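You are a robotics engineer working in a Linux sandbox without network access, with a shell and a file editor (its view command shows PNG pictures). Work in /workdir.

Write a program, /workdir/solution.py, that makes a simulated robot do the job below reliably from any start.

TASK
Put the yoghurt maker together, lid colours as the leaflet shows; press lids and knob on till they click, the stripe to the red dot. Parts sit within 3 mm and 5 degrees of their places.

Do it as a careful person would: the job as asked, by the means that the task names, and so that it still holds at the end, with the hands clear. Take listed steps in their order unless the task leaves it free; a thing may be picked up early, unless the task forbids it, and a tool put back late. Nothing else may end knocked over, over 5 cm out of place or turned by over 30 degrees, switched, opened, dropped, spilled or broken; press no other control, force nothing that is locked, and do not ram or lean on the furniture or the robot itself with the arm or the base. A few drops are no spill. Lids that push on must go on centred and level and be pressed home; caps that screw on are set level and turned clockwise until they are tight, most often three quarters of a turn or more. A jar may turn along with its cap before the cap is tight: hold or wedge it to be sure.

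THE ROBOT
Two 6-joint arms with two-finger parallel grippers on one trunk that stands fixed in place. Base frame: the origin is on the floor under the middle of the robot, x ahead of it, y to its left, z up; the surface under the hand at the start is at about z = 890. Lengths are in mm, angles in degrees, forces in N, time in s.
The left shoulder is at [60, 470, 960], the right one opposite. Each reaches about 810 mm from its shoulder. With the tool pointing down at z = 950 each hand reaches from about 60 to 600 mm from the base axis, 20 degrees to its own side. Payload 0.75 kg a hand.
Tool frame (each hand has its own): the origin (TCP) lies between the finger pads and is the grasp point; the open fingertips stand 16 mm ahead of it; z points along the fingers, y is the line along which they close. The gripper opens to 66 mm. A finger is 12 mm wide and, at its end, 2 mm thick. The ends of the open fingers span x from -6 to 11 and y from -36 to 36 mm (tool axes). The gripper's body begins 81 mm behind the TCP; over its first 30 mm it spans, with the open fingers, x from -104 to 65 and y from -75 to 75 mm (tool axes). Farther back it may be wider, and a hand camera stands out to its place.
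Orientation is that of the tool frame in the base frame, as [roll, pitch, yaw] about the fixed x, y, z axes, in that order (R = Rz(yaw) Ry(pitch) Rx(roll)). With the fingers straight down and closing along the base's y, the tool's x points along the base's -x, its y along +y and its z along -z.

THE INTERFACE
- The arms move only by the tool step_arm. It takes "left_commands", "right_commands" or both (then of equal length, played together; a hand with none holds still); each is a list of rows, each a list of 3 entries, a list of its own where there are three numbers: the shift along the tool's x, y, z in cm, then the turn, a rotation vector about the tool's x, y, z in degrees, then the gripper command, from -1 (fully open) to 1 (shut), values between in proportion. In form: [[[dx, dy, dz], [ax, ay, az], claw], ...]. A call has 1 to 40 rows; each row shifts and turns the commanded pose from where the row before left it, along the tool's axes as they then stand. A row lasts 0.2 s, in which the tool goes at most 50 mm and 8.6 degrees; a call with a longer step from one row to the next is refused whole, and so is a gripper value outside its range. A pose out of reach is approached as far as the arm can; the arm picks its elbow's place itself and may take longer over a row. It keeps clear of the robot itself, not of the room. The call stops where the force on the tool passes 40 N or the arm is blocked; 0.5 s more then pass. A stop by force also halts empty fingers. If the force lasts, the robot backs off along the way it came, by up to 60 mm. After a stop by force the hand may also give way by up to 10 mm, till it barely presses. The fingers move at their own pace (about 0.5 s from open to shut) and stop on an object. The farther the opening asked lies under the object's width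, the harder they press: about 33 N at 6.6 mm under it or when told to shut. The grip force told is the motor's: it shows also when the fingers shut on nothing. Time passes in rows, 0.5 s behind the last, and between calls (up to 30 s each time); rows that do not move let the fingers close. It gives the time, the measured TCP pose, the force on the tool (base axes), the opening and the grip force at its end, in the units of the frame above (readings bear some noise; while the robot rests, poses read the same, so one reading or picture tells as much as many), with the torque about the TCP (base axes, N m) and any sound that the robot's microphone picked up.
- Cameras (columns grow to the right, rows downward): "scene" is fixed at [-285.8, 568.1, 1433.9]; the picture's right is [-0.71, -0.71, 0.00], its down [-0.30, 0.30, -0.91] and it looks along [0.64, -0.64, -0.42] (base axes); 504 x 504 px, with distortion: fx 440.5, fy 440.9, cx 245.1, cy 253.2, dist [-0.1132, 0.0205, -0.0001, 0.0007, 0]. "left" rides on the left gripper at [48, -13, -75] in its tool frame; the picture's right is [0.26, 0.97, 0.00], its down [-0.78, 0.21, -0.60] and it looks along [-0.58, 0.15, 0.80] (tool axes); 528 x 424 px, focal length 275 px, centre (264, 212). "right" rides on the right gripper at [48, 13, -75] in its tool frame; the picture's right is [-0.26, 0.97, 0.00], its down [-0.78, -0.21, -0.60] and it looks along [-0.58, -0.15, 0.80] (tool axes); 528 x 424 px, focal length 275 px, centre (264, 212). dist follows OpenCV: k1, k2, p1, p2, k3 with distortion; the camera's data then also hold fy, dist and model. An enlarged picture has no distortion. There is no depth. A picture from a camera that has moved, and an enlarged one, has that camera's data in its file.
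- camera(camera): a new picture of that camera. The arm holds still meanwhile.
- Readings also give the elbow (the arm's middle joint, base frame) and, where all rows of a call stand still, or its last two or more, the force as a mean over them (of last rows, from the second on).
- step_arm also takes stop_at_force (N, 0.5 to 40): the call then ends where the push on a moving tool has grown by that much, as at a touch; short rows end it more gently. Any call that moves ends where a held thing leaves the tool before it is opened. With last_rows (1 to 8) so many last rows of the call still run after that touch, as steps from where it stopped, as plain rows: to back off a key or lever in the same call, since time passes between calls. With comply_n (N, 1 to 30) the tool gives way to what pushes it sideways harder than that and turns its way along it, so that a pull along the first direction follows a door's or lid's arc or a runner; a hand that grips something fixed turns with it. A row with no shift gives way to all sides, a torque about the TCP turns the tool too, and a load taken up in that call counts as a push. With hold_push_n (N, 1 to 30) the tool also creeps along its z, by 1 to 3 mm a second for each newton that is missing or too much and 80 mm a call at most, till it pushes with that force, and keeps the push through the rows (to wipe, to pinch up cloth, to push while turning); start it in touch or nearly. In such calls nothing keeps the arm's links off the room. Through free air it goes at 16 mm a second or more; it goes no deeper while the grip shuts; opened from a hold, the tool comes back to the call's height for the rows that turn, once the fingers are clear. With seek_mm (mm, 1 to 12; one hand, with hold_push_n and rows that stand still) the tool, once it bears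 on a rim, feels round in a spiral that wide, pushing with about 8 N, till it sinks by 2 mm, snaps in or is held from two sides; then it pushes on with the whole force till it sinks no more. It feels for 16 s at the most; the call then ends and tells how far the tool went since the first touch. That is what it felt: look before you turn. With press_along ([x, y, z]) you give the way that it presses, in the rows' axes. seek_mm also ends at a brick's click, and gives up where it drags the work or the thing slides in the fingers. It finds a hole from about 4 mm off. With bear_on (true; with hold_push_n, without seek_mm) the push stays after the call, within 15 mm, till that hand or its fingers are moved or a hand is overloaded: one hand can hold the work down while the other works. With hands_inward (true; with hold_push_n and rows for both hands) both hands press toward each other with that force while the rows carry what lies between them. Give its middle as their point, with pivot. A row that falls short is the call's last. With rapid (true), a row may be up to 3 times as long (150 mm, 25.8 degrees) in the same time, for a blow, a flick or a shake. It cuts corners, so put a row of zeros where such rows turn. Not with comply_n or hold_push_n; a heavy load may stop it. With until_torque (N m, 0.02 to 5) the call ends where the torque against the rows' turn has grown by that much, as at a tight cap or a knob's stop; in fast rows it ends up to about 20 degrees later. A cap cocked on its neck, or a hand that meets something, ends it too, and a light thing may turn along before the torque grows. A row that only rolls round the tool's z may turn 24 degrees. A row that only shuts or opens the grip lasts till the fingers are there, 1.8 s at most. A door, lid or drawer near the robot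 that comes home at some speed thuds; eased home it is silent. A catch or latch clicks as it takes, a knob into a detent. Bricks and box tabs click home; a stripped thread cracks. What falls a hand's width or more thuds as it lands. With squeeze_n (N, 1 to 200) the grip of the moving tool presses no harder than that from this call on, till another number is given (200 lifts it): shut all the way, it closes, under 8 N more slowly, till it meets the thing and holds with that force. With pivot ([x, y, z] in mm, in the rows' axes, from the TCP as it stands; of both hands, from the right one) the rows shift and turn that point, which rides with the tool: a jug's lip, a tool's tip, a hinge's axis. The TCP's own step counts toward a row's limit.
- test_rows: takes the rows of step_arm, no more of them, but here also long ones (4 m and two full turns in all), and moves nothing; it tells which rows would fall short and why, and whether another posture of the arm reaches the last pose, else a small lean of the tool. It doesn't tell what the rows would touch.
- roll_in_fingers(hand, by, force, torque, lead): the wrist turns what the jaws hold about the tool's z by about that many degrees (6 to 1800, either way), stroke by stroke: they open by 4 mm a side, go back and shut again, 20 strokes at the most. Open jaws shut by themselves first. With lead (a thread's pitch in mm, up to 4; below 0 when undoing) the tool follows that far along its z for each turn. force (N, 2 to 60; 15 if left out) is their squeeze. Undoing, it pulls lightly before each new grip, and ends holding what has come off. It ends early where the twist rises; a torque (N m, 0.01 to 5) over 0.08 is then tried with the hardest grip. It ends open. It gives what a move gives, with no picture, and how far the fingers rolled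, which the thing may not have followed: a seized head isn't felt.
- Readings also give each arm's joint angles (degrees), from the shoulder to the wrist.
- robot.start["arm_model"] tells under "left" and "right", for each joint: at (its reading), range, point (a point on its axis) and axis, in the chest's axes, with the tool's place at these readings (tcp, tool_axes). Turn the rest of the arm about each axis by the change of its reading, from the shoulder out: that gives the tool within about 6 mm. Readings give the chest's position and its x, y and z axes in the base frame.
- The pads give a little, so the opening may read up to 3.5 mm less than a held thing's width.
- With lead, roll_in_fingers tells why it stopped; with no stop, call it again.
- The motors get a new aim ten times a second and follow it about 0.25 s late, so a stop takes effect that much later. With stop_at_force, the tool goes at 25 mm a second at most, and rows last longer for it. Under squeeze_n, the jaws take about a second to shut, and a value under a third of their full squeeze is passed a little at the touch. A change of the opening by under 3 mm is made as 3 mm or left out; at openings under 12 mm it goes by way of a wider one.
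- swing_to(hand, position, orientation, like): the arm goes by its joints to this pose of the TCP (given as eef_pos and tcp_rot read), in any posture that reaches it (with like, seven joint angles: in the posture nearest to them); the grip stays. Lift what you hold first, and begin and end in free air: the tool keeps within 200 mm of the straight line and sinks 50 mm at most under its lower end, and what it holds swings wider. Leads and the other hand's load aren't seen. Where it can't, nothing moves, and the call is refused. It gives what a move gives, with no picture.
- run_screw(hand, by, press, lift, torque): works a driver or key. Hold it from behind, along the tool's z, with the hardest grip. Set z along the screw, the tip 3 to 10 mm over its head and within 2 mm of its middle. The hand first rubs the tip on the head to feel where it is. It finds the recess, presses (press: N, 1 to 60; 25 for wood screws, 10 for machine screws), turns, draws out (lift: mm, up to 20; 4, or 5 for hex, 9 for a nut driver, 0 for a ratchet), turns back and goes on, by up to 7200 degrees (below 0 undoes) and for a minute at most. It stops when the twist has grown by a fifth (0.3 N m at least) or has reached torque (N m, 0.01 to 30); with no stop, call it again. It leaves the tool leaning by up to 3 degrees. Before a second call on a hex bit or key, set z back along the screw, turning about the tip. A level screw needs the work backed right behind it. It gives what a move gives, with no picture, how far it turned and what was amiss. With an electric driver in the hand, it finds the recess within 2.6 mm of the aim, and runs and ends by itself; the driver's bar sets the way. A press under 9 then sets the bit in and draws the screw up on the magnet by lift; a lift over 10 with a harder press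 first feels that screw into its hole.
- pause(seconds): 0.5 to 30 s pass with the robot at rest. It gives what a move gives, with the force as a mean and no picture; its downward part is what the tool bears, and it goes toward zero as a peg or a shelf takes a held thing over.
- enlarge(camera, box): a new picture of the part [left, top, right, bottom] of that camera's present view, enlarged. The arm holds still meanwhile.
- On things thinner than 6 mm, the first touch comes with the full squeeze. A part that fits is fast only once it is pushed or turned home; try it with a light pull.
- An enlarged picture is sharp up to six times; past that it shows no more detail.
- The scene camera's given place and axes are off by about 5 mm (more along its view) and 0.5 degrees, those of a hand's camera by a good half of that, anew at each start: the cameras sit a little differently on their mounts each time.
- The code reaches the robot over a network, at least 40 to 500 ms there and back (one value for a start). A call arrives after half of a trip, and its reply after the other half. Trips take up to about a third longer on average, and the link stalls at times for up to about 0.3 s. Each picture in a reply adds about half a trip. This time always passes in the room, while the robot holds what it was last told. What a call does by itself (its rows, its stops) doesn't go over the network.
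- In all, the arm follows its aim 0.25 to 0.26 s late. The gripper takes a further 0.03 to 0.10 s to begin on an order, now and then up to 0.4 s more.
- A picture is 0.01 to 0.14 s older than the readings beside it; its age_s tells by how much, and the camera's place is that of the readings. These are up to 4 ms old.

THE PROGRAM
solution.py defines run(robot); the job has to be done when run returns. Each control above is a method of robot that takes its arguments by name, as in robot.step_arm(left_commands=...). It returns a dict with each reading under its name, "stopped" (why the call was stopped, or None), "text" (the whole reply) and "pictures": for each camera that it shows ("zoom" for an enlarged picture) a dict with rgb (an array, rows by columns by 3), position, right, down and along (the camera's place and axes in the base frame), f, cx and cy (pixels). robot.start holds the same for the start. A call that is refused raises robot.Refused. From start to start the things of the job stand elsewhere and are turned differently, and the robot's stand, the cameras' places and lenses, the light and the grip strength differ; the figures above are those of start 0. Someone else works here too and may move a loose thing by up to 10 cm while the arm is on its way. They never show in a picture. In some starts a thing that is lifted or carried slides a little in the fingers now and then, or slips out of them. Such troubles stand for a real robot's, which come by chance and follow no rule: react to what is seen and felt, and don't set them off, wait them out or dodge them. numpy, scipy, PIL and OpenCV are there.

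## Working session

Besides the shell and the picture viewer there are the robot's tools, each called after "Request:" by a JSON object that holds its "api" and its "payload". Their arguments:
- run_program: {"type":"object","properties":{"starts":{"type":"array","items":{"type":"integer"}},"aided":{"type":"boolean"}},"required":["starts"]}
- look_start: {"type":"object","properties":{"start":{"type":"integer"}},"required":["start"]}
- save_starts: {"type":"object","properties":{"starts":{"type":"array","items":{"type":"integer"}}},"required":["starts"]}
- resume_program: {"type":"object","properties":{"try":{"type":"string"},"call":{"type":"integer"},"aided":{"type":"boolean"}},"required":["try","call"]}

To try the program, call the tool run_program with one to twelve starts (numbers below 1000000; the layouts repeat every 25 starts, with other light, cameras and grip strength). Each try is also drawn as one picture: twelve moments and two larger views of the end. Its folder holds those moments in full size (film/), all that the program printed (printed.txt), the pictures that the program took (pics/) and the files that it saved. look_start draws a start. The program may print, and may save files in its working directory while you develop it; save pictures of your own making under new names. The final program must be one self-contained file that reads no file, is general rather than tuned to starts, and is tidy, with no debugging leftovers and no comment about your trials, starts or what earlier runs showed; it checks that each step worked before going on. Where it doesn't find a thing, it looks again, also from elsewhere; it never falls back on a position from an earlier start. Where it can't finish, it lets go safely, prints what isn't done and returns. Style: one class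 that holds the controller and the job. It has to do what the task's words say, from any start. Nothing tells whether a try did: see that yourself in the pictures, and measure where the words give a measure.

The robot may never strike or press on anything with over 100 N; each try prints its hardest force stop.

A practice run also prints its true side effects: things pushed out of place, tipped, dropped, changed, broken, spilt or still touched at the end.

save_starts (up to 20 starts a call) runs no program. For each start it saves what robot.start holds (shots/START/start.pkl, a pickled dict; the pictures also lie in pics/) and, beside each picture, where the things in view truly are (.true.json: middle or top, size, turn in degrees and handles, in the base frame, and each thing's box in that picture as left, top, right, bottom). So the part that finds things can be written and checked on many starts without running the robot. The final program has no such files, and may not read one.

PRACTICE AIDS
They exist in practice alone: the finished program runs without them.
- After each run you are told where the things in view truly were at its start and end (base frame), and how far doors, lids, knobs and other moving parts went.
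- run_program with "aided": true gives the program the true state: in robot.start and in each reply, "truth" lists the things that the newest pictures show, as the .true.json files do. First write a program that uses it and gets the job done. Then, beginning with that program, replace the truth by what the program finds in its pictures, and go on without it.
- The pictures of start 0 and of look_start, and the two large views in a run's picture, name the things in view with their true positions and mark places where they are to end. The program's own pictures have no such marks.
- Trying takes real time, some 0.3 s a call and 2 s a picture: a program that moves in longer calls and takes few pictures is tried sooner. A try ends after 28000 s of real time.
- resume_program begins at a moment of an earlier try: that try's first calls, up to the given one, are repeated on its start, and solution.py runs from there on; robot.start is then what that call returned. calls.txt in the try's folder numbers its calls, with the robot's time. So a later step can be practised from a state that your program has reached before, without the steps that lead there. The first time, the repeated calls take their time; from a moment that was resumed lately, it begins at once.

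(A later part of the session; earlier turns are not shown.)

```bash
cd /workdir && sed -n 1,480p src/c_job.py
```

```text
class YoghurtMaker:
    """The controller of both arms and the job. A step that goes wrong raises RuntimeError."""

    def __init__(self, robot):
        self.robot = robot
        self.right, self.left = self.new_arm('right', 1), self.new_arm('left', -1)
        self.contents = [WELL] * len(WELLS)     # the top part in each well
        self.spots = WELLS.copy()               # where in the base each jar stands
        self.plan = None                        # the colour of the lid for each well
        self.laid = None                        # the lid that lies loose on a jar
        self.covered = False                    # whether the base is seen through the cover
        self.clicked = False

    def new_arm(self, name, side):
        start = self.robot.start
        given, chest = start['arm_model'][name], np.array(start['chest position'])
        model = Record(joints=np.array(given['at'])[JOINTS], limits=np.array(given['range'])[JOINTS],
                       points=np.array(given['point'])[JOINTS] + chest, axes=unit(np.array(given['axis'])[JOINTS]),
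                       place=given['tcp'] + chest, tool=nearest_rotation(np.array(given['tool_axes']).T))
        arm = Record(name=name, side=side, model=model, shoulder=model.points[1], offsets=np.zeros(6),
                     extra_lag=np.zeros((2, 6)), opening=OPEN, held=None, base=None, sightings=[], lenses=[],
                     parts={}, vacated=[], surveys=0)
        self.read(arm, start)
        arm.aim = arm.joints.copy()
        arm.command = place, axes = kinematics(model, arm.aim)[:2]
        picture = start['pictures'][name]
        arm.mount = arm.lens = (np.array([48.3, 12.8 * side, -74.9]), axes.T @ self.axes_of(picture))
        arm.bias = place + axes @ arm.mount[0] - picture['position']
        return arm

    # Readings and motion. arm.joints are the true angles, arm.aim the commanded readings.

    def read(self, arm, reply):
        axes = Rotation.from_euler('xyz', reply[arm.name + '_tcp_rot'], degrees=True).as_matrix()
        rough = np.array(reply[arm.name + '_joint angles'])[JOINTS]
        arm.joints = joints_for(arm.model, np.array(reply[arm.name + '_eef_pos']), axes, rough)[0] + arm.offsets
        arm.width = reply[arm.name + '_grip_width']

    def where(self, arm, point=PAD, joints=None):
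        """The place of a point of the tool."""
        place, axes, _ = kinematics(arm.model, arm.joints if joints is None else joints)
        return place + axes @ point

    def tool_axes(self, arm):
        return kinematics(arm.model, arm.joints)[1]

    def play(self, arm, aims, **options):
        """Sends the arm through these aims, one for each row."""
        for first in range(0, len(aims), 40):
            rows = []
            for arm.aim in aims[first:first + 40]:
                # The robot takes two decimals; what is rounded off goes into the next row.
                (place, axes), goal = arm.command, kinematics(arm.model, arm.aim)
                shift, spin = (axes.T @ (goal[0] - place) / 10).round(2), turn_of(axes.T @ goal[1]).round(2)
                arm.command = place + axes @ shift * 10, axes @ turn(spin)
                rows.append([shift.tolist(), spin.tolist(), 1 - 2 * arm.opening / OPEN])
            reply = self.robot.step_arm(**{arm.name + '_commands': rows}, **options)
            self.read(arm, reply)
            self.clicked |= any(line.startswith('heard') and ('snap' in line or 'click' in line)
                                for line in reply['text'].splitlines())
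            if reply['stopped'] or any('out of reach' in key for key in reply):
                self.anchor(arm)
                raise RuntimeError(f"the {arm.name} arm stopped: {reply['stopped'] or 'out of reach'}")

    def anchor(self, arm):
        """After a stop the robot goes on from where the arm stands."""
        arm.aim = arm.joints - arm.offsets
        arm.command = kinematics(arm.model, arm.aim)[:2]

    def take_over(self, arm):
        """Makes the pose that the arm starts in its commanded pose."""
        start = self.robot.start
        self.read(arm, self.robot.swing_to(hand=arm.name, position=start[arm.name + '_eef_pos'],
                                           orientation=start[arm.name + '_tcp_rot'],
                                           like=start[arm.name + '_joint angles']))

    def lag(self, arm, joints, way):
        """How far the aim must lead each joint to move it that way against friction and weight."""
        stretch = max(apart(self.where(arm, PAD, joints), arm.shoulder) - 380, 0) / 270
        forward = np.array([0.17, 0.5, 0.55, 0.45, 0.25, 0.35]) + arm.extra_lag[1]
        backward = -np.array([0.17, 1.0 + 1.5 * stretch ** 1.5, 0.55, 0.45, 0.55, 0.35]) + arm.extra_lag[0]
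        return np.where(way > 0, forward, np.where(way < 0, backward, (forward + backward) / 2))

    def give(self, arm, joints, force):
        """How far the aims must lead the joints for the tool to exert a force."""
        return kinematics(arm.model, joints)[2][:3].T @ force / 1000 / STIFFNESS

    def ramp(self, arm, start, end, speed):
        """Aims that lead smoothly from one to another, at up to so many mm a row."""
        poses = [kinematics(arm.model, start + share * (end - start)) for share in np.linspace(0, 1, 7)]
        count = max(max(np.linalg.norm(a[0] - b[0]) / speed, np.linalg.norm(turn_of(a[1].T @ b[1])) / 7.5)
                    for a, b in zip(poses, poses[1:]))
        shares = (1 - np.cos(np.linspace(0, np.pi, int(count * 6 * np.pi / 2) + 2)[1:])) / 2
        return [start + share * (end - start) for share in shares]

    def glide(self, arm, goal, speed=40, free=True, force=np.zeros(3)):
        """Moves the joints straight to the goal. In free air it learns how much they lag."""
        way = goal - arm.joints
        way[np.abs(way) < 0.02] = 0
        start, end = (joints - arm.offsets + self.lag(arm, joints, way) + self.give(arm, joints, force)
                      for joints in (arm.joints, goal))
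        self.play(arm, self.ramp(arm, arm.aim, start, 40) + self.ramp(arm, start, end, speed) + [end] * 2)
        if free:
            surprise = arm.aim + arm.offsets - arm.joints - self.lag(arm, arm.joints, way)
            share = np.where(np.abs(way) < 1.5, 0.6, 0.3) * (way != 0)
            arm.extra_lag[(way > 0).astype(int), range(6)] += share * np.clip(surprise, -1, 1)

    def relax(self, arm):
        """Takes the strain out of the joints."""
        self.play(arm, self.ramp(arm, arm.aim, arm.joints - arm.offsets + self.lag(arm, arm.joints, np.zeros(6)), 15))

    def grip(self, arm, opening):
        arm.opening = opening
        self.play(arm, [arm.aim] * 4)

    def posture(self, arm, place, up, point=PAD, azimuth=None):
        """Joint angles that bring a point of the tool to a place, or None beyond easy reach."""
        radial = bearing(place - arm.shoulder)
        azimuth = radial + 12 * arm.side if azimuth is None else azimuth
        axes = attitude(azimuth, up)
        seed = [arm.side * radial, 10, 90, 0, 60, wrap(arm.side * (180 + radial - azimuth))]
        joints, miss = joints_for(arm.model, place - axes @ point, axes, seed)
        inside = (joints - arm.offsets > arm.model.limits[:, 0] + 2) & (joints - arm.offsets < arm.model.limits[:, 1] - 2)
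        return joints if miss < 0.5 and joints[2] > 28 and inside.all() else None

    def least_tilt(self, needs, most):
        """The least tilt of the tool at which all these arms reach their places, or None."""
        for tilt in range(34, most + 1, 2):
            if all(self.posture(arm, place + 4 * heading(bearing(place - arm.shoulder)), tilted(tilt)) is not None
                   for arm, place in needs):
                return tilt
        return None

    def swung(self, arm, joints, z, point=PAD):
        """The posture in which the shoulder alone has brought a point of the tool to the level z."""
        for _ in range(4):
            place = self.where(arm, point, joints)
            joints = joints + SHOULDER * np.degrees((place[2] - z) / apart(place, arm.shoulder))
        return joints

    def raised(self, arm, joints, z):
        """The posture straight above or below this one with the pads at the level z."""
        place, axes, _ = kinematics(arm.model, joints)
        result, miss = joints_for(arm.model, place + UP * (z - (place + axes @ PAD)[2]), axes, joints)
        fits = miss < 0.5 and result[2] > 24 and abs(result[5] - arm.offsets[5]) < 173
        return result if fits else self.swung(arm, joints, z)

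    def carry_level(self, arm):
        kind = arm.held and arm.held.kind
        return CLEAR + max(kind.height - kind.hold if kind else 0, 14)

    def rise(self, arm, z=None):
        z = self.carry_level(arm) if z is None else z
        if self.where(arm)[2] < z - 6:
            self.glide(arm, self.raised(arm, arm.joints, z), 30)

    def travel(self, arm, goal):
        """Goes to a posture, over everything on the table."""
        if goal is None:
            raise RuntimeError(f'the place is beyond the reach of the {arm.name} arm')
        level, place = self.carry_level(arm), self.where(arm, PAD, goal)
        if apart(place, self.where(arm)) > 20 or abs(goal[5] - arm.joints[5]) > 20:
            self.rise(arm)
            if place[2] < level - 6:
                self.glide(arm, self.raised(arm, goal, level))
        self.glide(arm, goal, 40 if place[2] > level - 6 else 25)

    def hover(self, arm, place, up, height, point=PAD, azimuth=None, tolerance=0.6):
        """Stands so high over a place that the shoulder alone will bring the point down on it."""
        goal = self.posture(arm, place, up, point, azimuth)
        if goal is None or np.abs(self.swung(arm, arm.joints, place[2], point) - goal).max() > 3:
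            self.travel(arm, None if goal is None else self.swung(arm, goal, place[2] + height, point))
        for _ in range(6):
            # The wrist sticks and slips, so the large joints make up for its small errors.
            steady = np.abs(goal - arm.joints)[3:] < 0.9
            joints = np.r_[goal[:3], np.where(steady, arm.joints[3:], goal[3:])]
            landing = self.where(arm, point, self.swung(arm, arm.joints, place[2], point))
            if steady.all() and apart(landing, place) < tolerance:
                break
            for _ in range(3):
                jacobian = kinematics(arm.model, joints)[2][:3, :3]
                joints[:3] += np.degrees(np.linalg.solve(jacobian, place - self.where(arm, point, joints)))
            joints = self.swung(arm, joints, place[2] + height, point)
            if abs(joints[1] - arm.joints[1]) < 0.25:
                joints[1] = arm.joints[1]
            self.glide(arm, joints, 8)

    def lower(self, arm, z, point=PAD, tries=2):
        """Brings a point of the tool down to the level z; tells by how much it stays above it."""
        for _ in range(tries):
            self.glide(arm, self.swung(arm, arm.joints, z, point), 6, free=False)
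            if self.where(arm, point)[2] < z + 1:
                break
        return self.where(arm, point)[2] - z

    def lift(self, arm, by):
        self.glide(arm, self.swung(arm, arm.joints, self.where(arm)[2] + by), 15, free=False)

    def press(self, arm, forces):
        """Presses straight down with each force in turn till something clicks."""
        rest = arm.aim
        for force in forces:
            aim = rest + self.give(arm, arm.joints, -force * UP)
            self.play(arm, self.ramp(arm, arm.aim, aim, 8) + [aim] * 2)
            if self.clicked:
                break
        self.play(arm, self.ramp(arm, arm.aim, rest, 20))

    def outpost(self, arm, azimuth, radius, z, tilt):
        """The posture at a bearing, counted toward the robot's middle, and a distance from the shoulder."""
        return self.posture(arm, at(arm.shoulder + radius * heading(arm.side * azimuth), z), tilted(tilt))

    def park(self, arm):
        self.travel(arm, self.outpost(arm, 8, 330, CLEAR + 80, 30))

    # Seeing.

    @staticmethod
    def axes_of(picture):
        return nearest_rotation(np.array([picture['right'], picture['down'], picture['along']]).T)

    def look(self, arm):
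        picture = self.robot.camera(camera=arm.name)['pictures'][arm.name]
        axes = self.axes_of(picture) @ arm.mount[1].T
        place = picture['position'] + arm.bias - axes @ arm.mount[0]
        readings = joints_for(arm.model, place, axes, arm.joints - arm.offsets)[0]
        arm.joints = readings + arm.offsets
        view = Record(rgb=picture['rgb'], f=picture['f'], centre=np.array([picture['cx'], picture['cy']]) - 0.5,
                      gradients=gradients(picture['rgb']), readings=readings)
        return self.posed(arm, view)

    def posed(self, arm, view):
        """Gives a view its camera's true pose and masks what the hand and its load hide."""
        place, axes, _ = kinematics(arm.model, view.readings + arm.offsets)
        view.place, view.axes = place + axes @ arm.lens[0], axes @ arm.lens[1]
        hulls = [corners @ axes.T + place for corners in finger_corners(arm.width)]
        view.clear = view.beside_fingers = masked(view, hulls, 4)
        if arm.held:
            kind, top = arm.held.kind, place + axes @ arm.held.top
            depth = 15 if kind is COVER else kind.height
            body = np.vstack([circle(top, kind.radius, z, 16) for z in (top[2], top[2] - depth)])
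            view.clear = masked(view, hulls + [body[:, :3]], 4)
        return view

    def find_lens(self, arm, view):
        """Finds from the open fingers' outline where the camera truly sits on the hand."""
        place, axes = arm.mount
        own = Record(**{**vars(view), 'place': place, 'axes': axes, 'clear': masked(view, [], 0)})
        fit = fit_outline(own, finger_outline(arm.width), place, [3, 3, 3, 0.3, 0.3, 0.3], reach=10)
        if fit.score > 0.6:
            arm.lenses.append(np.r_[place - fit.turn.T @ fit.shift, turn_of(fit.turn.T)])
            lens = np.median(arm.lenses, 0)
            arm.lens = lens[:3], turn(lens[3:]) @ axes

    def fit_base(self, view, base, spread, least=0.45):
        """Fits the base to a view. Gives its place, yaw and axes, or None where it isn't there."""
        outline = base_outline(base, self.contents, view.place)
        fit = fit_outline(view, outline, base.centre, spread)
        if fit.score < least or fit.seen * len(outline) < 25:
            return None
        axes = fit.turn @ turn([0, 0, base.yaw])
        return Record(centre=base.centre + fit.shift, yaw=bearing(axes[:, 0]), axes=axes)

    def confirm_base(self, arm, view):
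        """The base as this view shows it, or None unless it stands where it was noted."""
        # With the tool upright the arm is far from the postures that it was calibrated in.
        upright = self.tool_axes(arm)[2, 2] < -0.97
        seen = self.fit_base(view, arm.base, [3, 3, 4 * upright, 0, 0, 0.1], 0.3 if self.covered else 0.42)
        return seen if seen and apart(seen.centre, arm.base.centre) < (7 if upright else 3.5) else None

    def calibrate(self, arm):
        """Finds the joints' offsets that make all sightings of the base agree and lie level."""
        stands = list({id(s.base): s.base for s in arm.sightings}.values())

        def misses(x):
            first = arm.sightings[0].readings
            drift = self.where(arm, PAD, first + x[:6]) - self.where(arm, PAD, first)
            rows = [x[:6] / 2.5, drift / 8]
            for s in arm.sightings:
                stand = x[6:].reshape(-1, 3)[[b is s.base for b in stands].index(True)]
                place, axes, _ = kinematics(arm.model, s.readings + x[:6])
                centre = place + axes @ (arm.lens[0] + arm.lens[1] @ s.centre)
                rows += [(centre - at(stand, WELL_TOP)) / 0.5,
                         turn_of(axes @ arm.lens[1] @ s.axes @ turn([0, 0, -stand[2]])) / 0.25]
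            return np.concatenate(rows)

        guess = np.concatenate([arm.offsets] + [[*b.centre[:2], b.yaw] for b in stands])
        x = least_squares(misses, guess, loss='soft_l1', f_scale=2.0).x
        arm.joints, arm.offsets = arm.joints + x[:6] - arm.offsets, x[:6]
        for base, stand in zip(stands, x[6:].reshape(-1, 3)):
            base.centre, base.yaw = at(stand, WELL_TOP), stand[2]

    def sight_base(self, arm):
        """Looks for the base from where the arm stands; an empty one also serves to calibrate."""
        view = self.look(arm)
        empty = self.contents[0] is WELL and not arm.held
        if empty and len(arm.lenses) < 5:
            self.find_lens(arm, view)
            self.posed(arm, view)
        rough = len(arm.sightings) < 2
        spread = [10, 10, 15, 5, 5, 5] if rough else [4, 4, 3, 0.7, 0.7, 2] if empty else [4, 4, 0, 0, 0, 2]
        seen = arm.base and self.fit_base(view, arm.base, spread)
        moved = not seen or not rough and apart(seen.centre, arm.base.centre) > 4
        seen = seen or self.fit_base(view, search_base(view, self.contents, arm.base.yaw if arm.base else 0), spread)
        if not seen:
            return False
        # The wells look alike every 60 degrees; the red dot tells where the panel is.
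        redness = [redness_of_dot(view, Record(centre=seen.centre, yaw=seen.yaw + 60 * k)) for k in range(6)]
        sixths = 60 * np.argmax(redness) if empty and max(redness) > 0.4 else 0
        if moved or sixths or not empty:
            arm.base = Record(centre=at(seen.centre, WELL_TOP), yaw=wrap(seen.yaw + sixths))
        if empty:
            arm.sightings.append(Record(readings=view.readings, base=arm.base,
                                        centre=view.axes.T @ (seen.centre - view.place),
                                        axes=view.axes.T @ seen.axes @ turn([0, 0, sixths])))
            self.calibrate(arm)
        return True

    def find_base(self, arm):
        """Looks for the base from one place after another."""
        for azimuth, radius, tilt in ((42, 570, 46), (48, 480, 36), (34, 600, 56), (52, 580, 50), (30, 480, 40)):
            self.travel(arm, self.outpost(arm, azimuth, radius, CLEAR + 80, tilt))
            if self.sight_base(arm):
                return
        raise RuntimeError('the base is not in sight')

    def study_base(self, arm, stations):
        """Looks at the base from nearby. A station is a bearing, a distance, a height and a tilt."""
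        for aside, beyond, height, tilt in stations:
            offset = arm.base.centre - arm.shoulder
            azimuth, radius = arm.side * bearing(offset) + aside, np.hypot(*offset[:2]) + beyond
            postures = (self.outpost(arm, azimuth, radius - back, CLEAR + height, tilt) for back in range(0, 300, 15))
            self.travel(arm, next((p for p in postures if p is not None), None))
            if not self.sight_base(arm):
                self.find_base(arm)

    def read_leaflet(self):
        arm, readings = self.right, []
        for azimuth, radius, tilt in ((20, 520, 75), (29, 520, 75), (12, 520, 75), (24, 560, 80), (38, 540, 78),
                                      (16, 470, 72), (32, 470, 72), (5, 520, 78), (47, 540, 78)):
            self.travel(arm, self.outpost(arm, azimuth, radius, CLEAR + 110, tilt))
            plan = read_plan(self.robot.enlarge(camera=arm.name, box=[132, 0, 396, 212])['pictures']['zoom']['rgb'])
            if plan in readings:
                readings = [plan]
                break
            readings += [plan] if plan else []
        if len(readings) != 1:
            raise RuntimeError('the leaflet could not be read')
        self.plan = readings[0]

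    def survey(self, arm):
        """Notes the loose parts on the arm's side. Each survey looks from somewhat other places."""
        stations = ((32, 340, 35), (6, 330, 35), (4, 470, 38), (28, 480, 38), (22, 580, 46), (4, 630, 52))
        if arm is self.left:
            stations = ((42, 400, 35), (22, 330, 35), (14, 470, 40), (29, 510, 40))
        aside, beyond = ((0, 0), (-9, -40), (8, -20))[arm.surveys % 3]
        arm.surveys += 1
        views = []
        for azimuth, radius, tilt in stations:
            self.travel(arm, self.outpost(arm, azimuth + aside, radius + beyond, CLEAR + 80, tilt))
            views.append(self.look(arm))
        grid = level_grid((240, -680 if arm is self.right else -120), (660, 800))
        from_base = np.linalg.norm(grid - arm.base.centre[:2], axis=2) - BASE_RADIUS

        def candidates(name, kind, least):
            votes = top_votes(views, grid, TRAY + kind.height, kind) * (from_base > (100 if kind is COVER else 15))
            return [Record(name=name, kind=kind, top=at(grid[i], TRAY + kind.height), home=None, well=None, vote=votes[i])
                    for i in peaks(votes, least, 22)]

        arm.parts = {}
        for lid in candidates(None, LID, 0.55):
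            lid.name = lid_colour(views, lid.top)
            arm.parts.setdefault(lid.name, [lid])
        lids = [found[0].top for found in arm.parts.values()]
        wanted = (('jar', JAR, 0.25, sum(kind is WELL for kind in self.contents)), ('knob', KNOB, 0.5, 2))
        for name, kind, least, count in wanted if arm is self.right else (('cover', COVER, 0.5, 2),):
            free = [part for part in candidates(name, kind, least) if all(apart(part.top, lid) > 35 for lid in lids)]
            arm.parts[name] = free[:count]

    def measure(self, view, part, within):
        """Finds a part near its noted place and notes where it is. Tells whether it was found."""
        kind = part.kind
        border = within + 35
        grid = level_grid(part.top[:2] - border, (2 * border, 2 * border))
        votes = top_votes([view], grid, part.top[2], kind) * (np.linalg.norm(grid - part.top[:2], axis=2) < within)
        spread = [3, 3, 0.2 if kind is JAR and part.top[2] < JAR_TOP - 10 else 4, 0, 0, 8 if kind is KNOB else 0]
        for i in peaks(votes, 0.15, 12)[:3]:
            top = at(grid[i], part.top[2])
            yaw = stripe_bearing(view, top) if kind is KNOB else 0
            outline = knob_outline(top, yaw, view.place) if kind is KNOB else part_outline(kind, top)
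            fit = fit_outline(view, outline, top, spread, 4)
            top = top + fit.shift
            if fit.score > (0.26 if kind is JAR else 0.45) and fit.seen > 0.5 and (
                    kind is not LID or lid_colour([view], top) == part.name):
                part.top, part.yaw = top, yaw + turn_of(fit.turn)[2]
                return True
        return False

    def measure_load(self, arm, view):
        """Notes where the held part now sits in the fingers; tells how far it has slid."""
        held = arm.held
        place, axes, _ = kinematics(arm.model, arm.joints)
        top = place + axes @ held.top
        outline = knob_outline(top, bearing(-axes[:, 0]), view.place) if held.kind is KNOB else part_outline(held.kind, top)
        fit = max((fit_outline(view, outline, top, [4, 4, 4, 0, 0, 0], reach, view.beside_fingers) for reach in (3, 6, 12)),
                  key=lambda fit: fit.score)
        if abs(arm.width - held.kind.width) > 4 or fit.score < 0.3:
            raise RuntimeError('the part is not seen in the fingers')
        held.top = held.top + axes.T @ fit.shift
        self.posed(arm, view)
        return apart(fit.shift, (0, 0))

    # Picking and placing.

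    def noted(self, arm, name):
        """The loose parts of that name on the arm's side; it looks again where it knows of none."""
        if not arm.parts.get(name):
            self.survey(arm)
        if not arm.parts.get(name):
            raise RuntimeError(f'no {name} part is in sight')
        return arm.parts[name]

    def approach(self, arm, part, up, azimuth=None):
        """Finds a part from above and brings the open fingers round it."""
        kind = part.kind
        for height, within in ((55, 45), (kind.hold + 14, 12)):
            place = part.top - kind.hold * UP
            goal = self.posture(arm, place, up, PAD, azimuth)
            self.travel(arm, None if goal is None else self.swung(arm, goal, place[2] + max(height, kind.hold + 14)))
            if not self.measure(self.look(arm), part, within):
                arm.parts = {}
                raise RuntimeError('the part is not where it was seen')
        place = part.top - kind.hold * UP
        if kind.opening != arm.opening:
            self.grip(arm, kind.opening)
        self.hover(arm, place, up, kind.hold + 14, PAD, azimuth, 0.5 if kind is KNOB else 1.0)
        if self.lower(arm, place[2]) > 4:
            raise RuntimeError('the fingers met something on their way down')
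        self.grip(arm, 0)
        if abs(arm.width - kind.width) > 3:
            raise RuntimeError(f'the fingers shut to {arm.width} mm')

    def pick(self, arm, part, up, azimuth=None):
        self.approach(arm, part, up, azimuth)
        place, axes, _ = kinematics(arm.model, arm.joints)
        top = axes.T @ (part.top - place) * [1, 0, 1]
        arm.held = Record(kind=part.kind, part=part, top=top, up=axes[2])
        for parts in arm.parts.values():
            parts[:] = [other for other in parts if other is not part]
        if part.top[2] < TRAY + part.kind.height + 12:
            part.home = part.top
            arm.vacated.append(part.top)
        self.lift(arm, 20)
        self.rise(arm)

    def foot(self, arm):
        """The middle of the held part's underside, in the tool frame."""
        return arm.held.top - arm.held.kind.height * arm.held.up

    def carry_over(self, arm, spot, z, azimuth=None, tolerance=0.6):
        """Holds the load just over a spot of the base, ready to be lowered; gives that place."""
        place = on_base(arm.base, spot, z)
        radial = bearing(place - arm.shoulder)
        for back, aside in ((10, -30), (0, 30)) if arm.held.kind is KNOB else ((55, 0), (75, 25), (35, -30)):
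            station = at(place - back * heading(radial) + aside * heading(radial + 90), self.carry_level(arm) + 5)
            self.travel(arm, self.posture(arm, station, arm.held.up, PAD, azimuth))
            view = self.look(arm)
            self.measure_load(arm, view)
            seen = self.confirm_base(arm, view)
            if seen:
                break
        else:
            self.find_base(arm)
            self.study_base(arm, ((0, -20, 60, 35),))
            raise RuntimeError('the base had moved')
        place = on_base(seen, spot, z + seen.centre[2] - WELL_TOP)
        for _ in range(3):
            self.hover(arm, place, arm.held.up, 12, self.foot(arm), azimuth, tolerance)
```

```bash
cd /workdir && sed -n 480,730p src/c_job.py
```

```text
            self.hover(arm, place, arm.held.up, 12, self.foot(arm), azimuth, tolerance)
            if self.measure_load(arm, self.look(arm)) < 1.5 * tolerance:
                break
        return place

    def release(self, arm):
        """Lets the load go and gives its record."""
        held, arm.held = arm.held, None
        held.part.top = self.where(arm, held.top)
        self.grip(arm, held.kind.opening)
        self.lift(arm, 25)
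        return held.part

    def set_aside(self, arm):
        """Puts the load down where a part stood before, so that it can be taken afresh."""
        held = arm.held
        self.rise(arm)
        place = at(held.part.home if held.part.home is not None else arm.vacated[0], TRAY + 6)
        azimuth = bearing(place - arm.shoulder) + wrap(bearing(self.tool_axes(arm)[:, 0] * [1, 1, 0])
                                                       - bearing(self.where(arm) - arm.shoulder))
        self.hover(arm, place, held.up, 12, self.foot(arm), azimuth, 2.0)
        self.lower(arm, TRAY, self.foot(arm), 1)
        part = self.release(arm)
        part.top, part.well = at(part.top, TRAY + held.kind.height), None
        arm.parts.setdefault(part.name, []).insert(0, part)

    def inspect(self, arm, part, within):
        """Looks from above for a part in the base; gives its place in the base's axes."""
        self.rise(arm, part.top[2] + 40)
        view = self.look(arm)
        seen = self.confirm_base(arm, view)
        if not seen or not self.measure(view, part, within):
            return None
        return (turn([0, 0, -seen.yaw]) @ (part.top - seen.centre))[:2]

    # The steps of the job.

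    def fetch_base(self):
        """Slides the base forward, where need be, till the arms reach all of it."""
        arm = self.right
        x, y, _ = arm.base.centre
        goal_y = np.clip(-60, y - 25, y + 25)
        goal_x = min(a.shoulder[0] + np.sqrt(reach ** 2 - (goal_y - a.shoulder[1]) ** 2)
                     for a, reach in ((self.right, 590), (self.left, 690)))
        goal = at((min(x, goal_x), goal_y), WELL_TOP)
        if apart(arm.base.centre, self.right.shoulder) < 598 and apart(arm.base.centre, self.left.shoulder) < 700:
            return
        ring = Record(kind=WELL, top=arm.base.centre)
        tilt = self.least_tilt([(arm, ring.top)], 46)
        if tilt is None:
            raise RuntimeError('the base is out of reach')
        azimuth = max(bearing(place - arm.shoulder) for place in (ring.top, goal, at((x, goal_y), 0))) + 12
        self.approach(arm, ring, tilted(tilt), azimuth)
        z = self.where(arm)[2]
        for stop in (at((x - min(20, x - goal[0]), goal_y), z), at(goal, z)):
            pull = 12 * unit(at(stop - self.where(arm), 0))
            self.glide(arm, self.posture(arm, stop, tilted(tilt), PAD, azimuth), 10, free=False, force=pull)
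            self.relax(arm)
        arm.base = Record(centre=at(self.where(arm), WELL_TOP), yaw=arm.base.yaw)
        self.grip(arm, OPEN)
        self.lift(arm, 25)
        self.study_base(arm, ((0, -20, 20, 35), (-4, 10, 40, 46)))

    def seat_jar(self, well):
        arm = self.right
        if not arm.held:
            jar = min(self.noted(arm, 'jar'), key=lambda part: apart(part.top, arm.shoulder))
            over_well = on_base(arm.base, WELLS[well], JAR_TOP + 15)
            tilt = self.least_tilt([(arm, jar.top - JAR.hold * UP), (arm, over_well)], 60)
            if tilt is None:
                raise RuntimeError('the jar or its well is out of reach')
            self.pick(arm, jar, tilted(tilt))
        self.carry_over(arm, WELLS[well], FLOOR + 7)
        if self.lower(arm, FLOOR - 4, self.foot(arm)) > 7:
            self.lift(arm, 20)
            self.set_aside(arm)
            raise RuntimeError('the jar did not go into its well')
        jar = self.release(arm)
        self.contents[well] = JAR
        spot = self.inspect(arm, jar, 15)
        if spot is None or apart(spot, WELLS[well]) > 3 or jar.top[2] > JAR_TOP + 5:
            self.contents[well] = WELL
            self.pick(arm, jar, self.tool_axes(arm)[2])
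            self.set_aside(arm)
            raise RuntimeError('the jar did not sit in its well')
        self.spots[well] = spot

    def lay_lid(self, arm, well):
        """Lets the held lid down on a jar and leaves it to the right arm."""
        self.carry_over(arm, self.spots[well], JAR_TOP)
        self.lower(arm, JAR_TOP - 1, self.foot(arm))
        lid = self.release(arm)
        lid.well, lid.pressed = well, False
        lid.home = lid.home if arm is self.right else None
        self.laid = lid

    def lid_tilt(self, arm, *places):
        return tilted(self.least_tilt([(arm, place) for place in places], 44) or 44)

    def hand_over(self, well):
        """The left arm lays a lid on its jar, or on a nearer open one for the right arm to take."""
        left, colour = self.left, self.plan[well]
        self.park(self.right)
        tops = [on_base(left.base, xy, JAR_TOP + 20) for xy in WELLS]
        if self.least_tilt([(left, tops[well])], 40) is None:
            well = min((i for i, kind in enumerate(self.contents) if kind is JAR),
                       key=lambda i: apart(tops[i], left.shoulder))
        if not left.held:
            lid = self.noted(left, colour)[0]
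            self.pick(left, lid, self.lid_tilt(left, lid.top, tops[well]))
        self.lay_lid(left, well)
        self.park(left)

    def check_lid(self):
        """Looks at the lid that lies loose on a jar; one that lies askew is set aside."""
        arm, lid = self.right, self.laid
        lid.top = on_base(arm.base, self.spots[lid.well], LID_TOP)
        up = self.lid_tilt(arm, lid.top + 20 * UP)
        self.travel(arm, self.swung(arm, self.posture(arm, lid.top, up), LID_TOP + 40))
        spot = self.inspect(arm, lid, 25)
        if spot is None:
            self.find_base(arm)
            raise RuntimeError('the lid is not seen on its jar')
        if lid.pressed or apart(spot, self.spots[lid.well]) > 3 or lid.top[2] > LID_TOP + 3:
            self.pick(arm, lid, up)
            self.laid = None
            self.set_aside(arm)
            raise RuntimeError('the lid lay askew')

    def fit_lid(self, well):
        right, left, colour = self.right, self.left, self.plan[well]
        over_jar = on_base(right.base, WELLS[well], JAR_TOP + 20)
        if not self.laid and not right.held and not right.parts.get(colour) and (left.held or left.parts.get(colour)):
            self.hand_over(well)
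        if self.laid and self.laid.well != well:
            self.check_lid()
            self.pick(right, self.laid, self.lid_tilt(right, self.laid.top, over_jar))
            self.laid = None
        if not self.laid:
            if not right.held:
                lid = self.noted(right, colour)[0]
                self.pick(right, lid, self.lid_tilt(right, lid.top, over_jar))
            self.lay_lid(right, well)
        if not self.clicked:
            self.check_lid()
            self.grip(right, 0)
            self.hover(right, self.laid.top, self.lid_tilt(right, over_jar), 12, TIP, tolerance=1.0)
            self.lower(right, LID_TOP - 2, TIP, 1)
            self.laid.pressed = True
            self.press(right, (20, 26))
            self.lift(right, 30)
            self.grip(right, OPEN)
        if not self.clicked:
            raise RuntimeError('the lid did not click')
        self.contents[well], self.laid = LID, None

    def fit_knob(self):
        arm, down = self.right, tilted(0)
        if not arm.held:
            knob = self.noted(arm, 'knob')[0]
            self.travel(arm, self.posture(arm, knob.top + 50 * UP, tilted(34)))
            if not self.measure(self.look(arm), knob, 45):
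                arm.parts['knob'].pop(0)
                raise RuntimeError('the knob is not where it was seen')
            # The camera's side of the hand goes over the end of the bar that has no stripe.
            radial = bearing(knob.top - arm.shoulder)
            roll = wrap(knob.yaw - radial)
            self.pick(arm, knob, down, radial + 180 + np.clip(roll, -168, 168))
        entry = self.carry_over(arm, SHAFT, PANEL + 8, arm.base.yaw + 180, 0.4)
        self.lower(arm, entry[2] - 3, self.foot(arm), 1)
        self.press(arm, (18, 26))
        if not self.clicked:
            self.lift(arm, 30)
            raise RuntimeError('the knob did not click')
        knob = self.release(arm)
        self.inspect(arm, knob, 15)

    def fit_cover(self):
        arm = self.left
        if not arm.held:
            cover = self.noted(arm, 'cover')[0]
            over_base = at(arm.base.centre, CLEAR + COVER.height - COVER.hold)
            self.pick(arm, cover, tilted(self.least_tilt([(arm, cover.top), (arm, over_base)], 62) or 62))
        self.covered = True
        self.carry_over(arm, WELLS[0], FLOOR + 8)
        self.lower(arm, FLOOR - 1, self.foot(arm))
        cover = self.release(arm)
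        self.inspect(arm, cover, 20)

    def recover(self):
        """After a setback: opens hands that hold nothing and lifts them clear."""
        for arm in (self.right, self.left):
            if arm.held and abs(arm.width - arm.held.kind.width) > 4:
                arm.held, arm.parts = None, {}
            if not arm.held and arm.opening != OPEN:
                self.relax(arm)
                self.grip(arm, OPEN)
            self.rise(arm)

    def attempt(self, what, step, *arguments):
        self.clicked = False
        for _ in range(5):
            try:
                return step(*arguments)
            except RuntimeError as setback:
                print(f'{what}: {setback}')
                self.recover()
        raise RuntimeError(what)

    def prepare_right(self):
        self.park(self.right)
        self.find_base(self.right)
        self.study_base(self.right, ((0, -20, 20, 35), (5, -60, 30, 24), (-5, 10, 40, 48)))

    def prepare_left(self):
        self.park(self.right)
        self.park(self.left)
        self.find_base(self.left)
        self.study_base(self.left, ((0, -40, 30, 44), (5, -110, 30, 32), (-4, -20, 60, 58)))
        self.survey(self.left)
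        self.park(self.left)

    def assemble(self):
        right, left = self.right, self.left
        self.take_over(right)
        self.take_over(left)
        self.attempt('finding the base', self.prepare_right)
        self.attempt('drawing the base near', self.fetch_base)
        self.attempt('finding the base', self.prepare_left)
        self.attempt('reading the leaflet', self.read_leaflet)
        far_first = sorted(range(1, 7), key=lambda i: -apart(on_base(right.base, WELLS[i], 0), right.shoulder))
        for well in [0] + far_first:
            self.attempt(f'jar {well}', self.seat_jar, well)
        far_first = sorted(range(1, 7), key=lambda i: -apart(on_base(left.base, WELLS[i], 0), left.shoulder))
        for well in [0] + far_first:
            self.attempt(f'the {self.plan[well]} lid', self.fit_lid, well)
        self.attempt('the knob', self.fit_knob)
        self.park(right)
        self.attempt('the cover', self.fit_cover)
        self.park(left)


def run(robot):
    YoghurtMaker(robot).assemble()
```

```bash
cd /workdir && cat dev/dbg.py dev/x_kc.py dev/x_kt.py build.sh tools/ed.py; ls runs | tail -20
```

```text
import pickle, time, traceback
np.set_printoptions(linewidth=250, suppress=True, precision=2)
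LOG=open('log.txt','w'); VIEWS=[]; MOVES=[]; TRUTH=[None]; CALLS=[0]; CLOCK=[0]; KNOWN={}
def say(*a): print('[%d %.0f]'%(CALLS[0],CLOCK[0]),*a,file=LOG,flush=True)
class Spy:
    def __init__(s,r): s._r=r; s.start=r.start; s.Refused=r.Refused; s.last=None; t=r.start.get('truth') or []; [KNOWN.setdefault(x['name'],[]).append(np.array(x['centre'])) for x in (t['things'] if isinstance(t,dict) else t)]
    def __getattr__(s,n):
        def f(**k):
            r=getattr(s._r,n)(**k); CALLS[0]+=1; CLOCK[0]=r.get('clock',CLOCK[0])
            if 'right_eef_pos' in r: s.last=r
            if r.get('truth') is not None: TRUTH[0]=r['truth']['things'] if isinstance(r['truth'],dict) else r['truth']
            if r.get('truth') is not None:
                for t in TRUTH[0]:
                    o=KNOWN.setdefault(t['name'],[])
                    if not any(np.linalg.norm(np.array(t['centre'])-c)<8 for c in o):
                        if CALLS[0]>1 and t['foot_top_z'][0]<900 and (len(o)>=(7 if t['name']=='yoghurt jar' else 1)): say('  #NEWPLACE',t['name'],t['centre'],t['yaw'],t['tilt'])
                        o.append(np.array(t['centre']))
            ex=[l for l in r['text'].split('\n') if l and not l.startswith(('left_','right_','chest','clock')) and 'joints allow' not in l] if n not in('camera','enlarge') else []
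            if ex: say('  TEXT',n,ex)
            return r
        return f
def tnear(name,p):
    T=[t for t in TRUTH[0] or [] if name in t['name']]
    if not T: return ''
    t=min(T,key=lambda t:apart(t['centre'],p)); return 'TRUE %s %s yaw %s tilt %s z %s'%(t['name'][-9:],t['centre'][:2],t['yaw'],t['tilt'],t['foot_top_z'])
KN={id(JAR):'yoghurt jar',id(LID):'lid',id(KNOB):'knob',id(COVER):'cover',id(WELL):'base'}
FITS=[]
_fo=fit_outline
def fit_outline(view,outline,*a,**k):
    f=_fo(view,outline,*a,**k); FITS.append(f)
    if hasattr(view,'fits'): view.fits.append((carried(f,outline[:,:3]).astype(np.float32),f.score,view.place.copy(),view.axes.copy()))
    return f
def fits():
    s=' '.join('(%.2f/%.2f %s)'%(f.score,f.seen,f.shift.round(1)) for f in FITS); FITS.clear(); return s
class Debug(YoghurtMaker):
    def look(s,arm):
        v=super().look(arm); v.fits=[]; v.call=CALLS[0]; v.side=arm.name; v.truth=TRUTH[0]; v.width=arm.width; VIEWS.append(v)
        if len(VIEWS)>8:
            o=VIEWS[-9]
            for k in('gradients','clear','beside_fingers','rgb'): vars(o).pop(k,None)
        if FITS: say('   fits',fits())
        return v
    def glide(s,arm,goal,speed=40,free=True,force=np.zeros(3)):
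        q0=arm.joints.copy(); ex=arm.extra_lag.copy(); super().glide(arm,goal,speed,free,force)
        MOVES.append(dict(call=CALLS[0],side=arm.name,q0=q0,goal=goal,q=arm.joints.copy(),aim=arm.aim+arm.offsets,free=free,ex=ex,held=bool(arm.held),p=s.where(arm),pg=s.where(arm,PAD,goal),sh=arm.shoulder,F=s.robot.last[arm.name+'_ft_force']))
    def hover(s,arm,place,up,height,point=PAD,azimuth=None,tolerance=0.6):
        c=CALLS[0]; super().hover(arm,place,up,height,point,azimuth,tolerance)
        say(' hover',place,'calls',CALLS[0]-c,'miss',(s.where(arm,point,s.swung(arm,arm.joints,place[2],point))-place)[:2],'h %.1f'%(s.where(arm,point)[2]-place[2]),'tilt %.0f'%np.degrees(np.arccos(-up[2])),fits())
        s.place=place
    def lower(s,arm,z,point=PAD,tries=2):
        c=CALLS[0]; r=super().lower(arm,z,point,tries); say(' lower calls',CALLS[0]-c,'above %.1f'%r,'miss',(s.where(arm,point)-s.place)[:2],'F',s.robot.last[arm.name+'_ft_force']); return r
    def press(s,arm,forces):
        p=s.where(arm,TIP); pl=s.play
        def play(a,aims,**k): pl(a,aims,**k); say('  press moved',s.where(arm,TIP)-p,'F',s.robot.last[arm.name+'_ft_force'],s.clicked)
        s.play=play
        try: super().press(arm,forces)
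        finally: del s.play
    def grip(s,arm,opening):
        p=s.where(arm); super().grip(arm,opening)
        if opening==0: say(' grip',arm.width,'moved',s.where(arm)-p)
    def measure(s,view,part,within):
        t=part.top.copy(); r=super().measure(view,part,within); say(' measure',KN[id(part.kind)],r,part.top,'d',part.top-t,fits(),tnear(KN[id(part.kind)],part.top)); return r
    def measure_load(s,arm,view):
        t=arm.held.top.copy()
        try: return super().measure_load(arm,view)
        finally: p=s.where(arm,arm.held.top); say(' load',arm.held.top,'d',arm.held.top-t,'at',p,fits(),tnear(KN[id(arm.held.kind)],p))
    def fit_base(s,view,base,*a):
        r=super().fit_base(view,base,*a); tb=[t for t in TRUTH[0] or [] if 'base' in t['name']]
        say(' base',r and (r.centre,round(r.yaw,1),turn_of(r.axes)[:2]),fits(),*[('TRUE',t['centre'][:2]+30*heading(t['yaw']+90)[:2],t['yaw']+90) for t in tb]); return r
    def release(s,arm):
        say(' release foot',s.where(arm,s.foot(arm))); return super().release(arm)
    def inspect(s,arm,part,within):
        r=super().inspect(arm,part,within); say(' spot',r,getattr(part,'yaw',0)-arm.base.yaw); return r
    def calibrate(s,arm):
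        super().calibrate(arm); say(' calib',arm.offsets,arm.base.centre,'lens',arm.lens[0]-arm.mount[0])
    def survey(s,arm):
        super().survey(arm); say('survey',arm.name,{k:[(*p.top[:2].astype(int).tolist(),round(float(p.vote),2)) for p in v] for k,v in arm.parts.items()})
    def attempt(s,what,step,*a):
        say('==',what); return super().attempt(what,step,*a)
    def recover(s):
        say('!! SETBACK',traceback.format_exc().strip().split('\n')[-1]); super().recover()
def run(robot):
    job=Debug(Spy(robot)); t=time.process_time()
    try: job.assemble()
    finally:
        for v in VIEWS:
            for k in('gradients','clear','beside_fingers','rgb'): vars(v).pop(k,None)
        pickle.dump(dict(views=VIEWS,moves=MOVES,arms=[job.right,job.left]),open('dump.pkl','wb')); say('end cpu',time.process_time()-t,job.plan)
def _asm(self):
    right, left = self.right, self.left
    self.take_over(right); self.take_over(left)
    self.attempt('finding the base', self.prepare_right)
    self.attempt('drawing the base near', self.fetch_base)
    self.attempt('finding the base', self.prepare_left)
    try: self.attempt('the knob', self.fit_knob)
    except RuntimeError: pass
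    self.park(right)
    self.attempt('the cover', self.fit_cover)
    self.park(left)
Debug.assemble=_asm
def _knob(self):
    arm, down = self.right, tilted(0)
    knob = self.noted(arm, 'knob')[0]
    self.travel(arm, self.posture(arm, knob.top + 50 * UP, tilted(34)))
    self.measure(self.look(arm), knob, 45)
    radial = bearing(knob.top - arm.shoulder); roll = wrap(knob.yaw - radial)
    self.pick(arm, knob, down, radial + 180 + np.clip(roll, -168, 168))
    d=heading(90*(int(self.robot.start['right_eef_pos'][0]*10)%4))
    for k in (4,3,2,1,0):
        entry = self.carry_over(arm, SHAFT+k*d[:2], PANEL + 8, arm.base.yaw + 180, 0.4)
        self.lower(arm, entry[2] - 3, self.foot(arm), 1)
        say('OFFSET',k*d,self.where(arm,self.foot(arm))-entry+k*d)
        self.press(arm, (18, 26))
        say('AFTER',self.where(arm,self.foot(arm))-entry+k*d)
        if self.clicked: break
        self.lift(arm, 30)
    knob = self.release(arm)
    self.inspect(arm, knob, 15)
    self.travel(arm, self.posture(arm, knob.top + 60 * UP, tilted(34)))
    self.inspect(arm, knob, 15)
Debug.fit_knob=_knob
def _asm(self):
    right, left = self.right, self.left
    self.take_over(right); self.take_over(left)
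    self.attempt('finding the base', self.prepare_right)
    self.attempt('drawing the base near', self.fetch_base)
    self.attempt('finding the base', self.prepare_left)
    try: self.attempt('the knob', self.fit_knob)
    except RuntimeError: pass
    self.park(right)
    self.attempt('the cover', self.fit_cover)
    self.park(left)
Debug.assemble=_asm
#!/bin/sh
cd /workdir
if [ "$1" = final ]; then cat src/a_head.py src/b_find.py src/c_job.py > solution.py; else cat src/a_head.py src/b_find.py src/c_job.py dev/dbg.py $1 > solution.py; fi
python3 -m py_compile solution.py
class F:
    def __init__(s,p): s.p='/workdir/'+p; s.t=open(s.p).read()
    def __enter__(s): return s
    def __exit__(s,e,*a):
        if e is None: open(s.p,'w').write(s.t)
    def sub(s,a,b,all=False):
        assert s.t.count(a)>=1,a
        assert all or s.t.count(a)==1,('many',a)
        s.t=s.t.replace(a,b)
    def between(s,a,b,new):
        i=s.t.index(a); j=s.t.index(b,i) if b else len(s.t); s.t=s.t[:i]+new+s.t[j:]
010_start12
010_start14
010_start16
010_start17
010_start18
010_start2
010_start7
011_start0
012_start0
013_start0
014_start0
015_start0
016_start0
017_start0
018_start0
018_start1
019_start0
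019_start2
019_start3
019_start4
```

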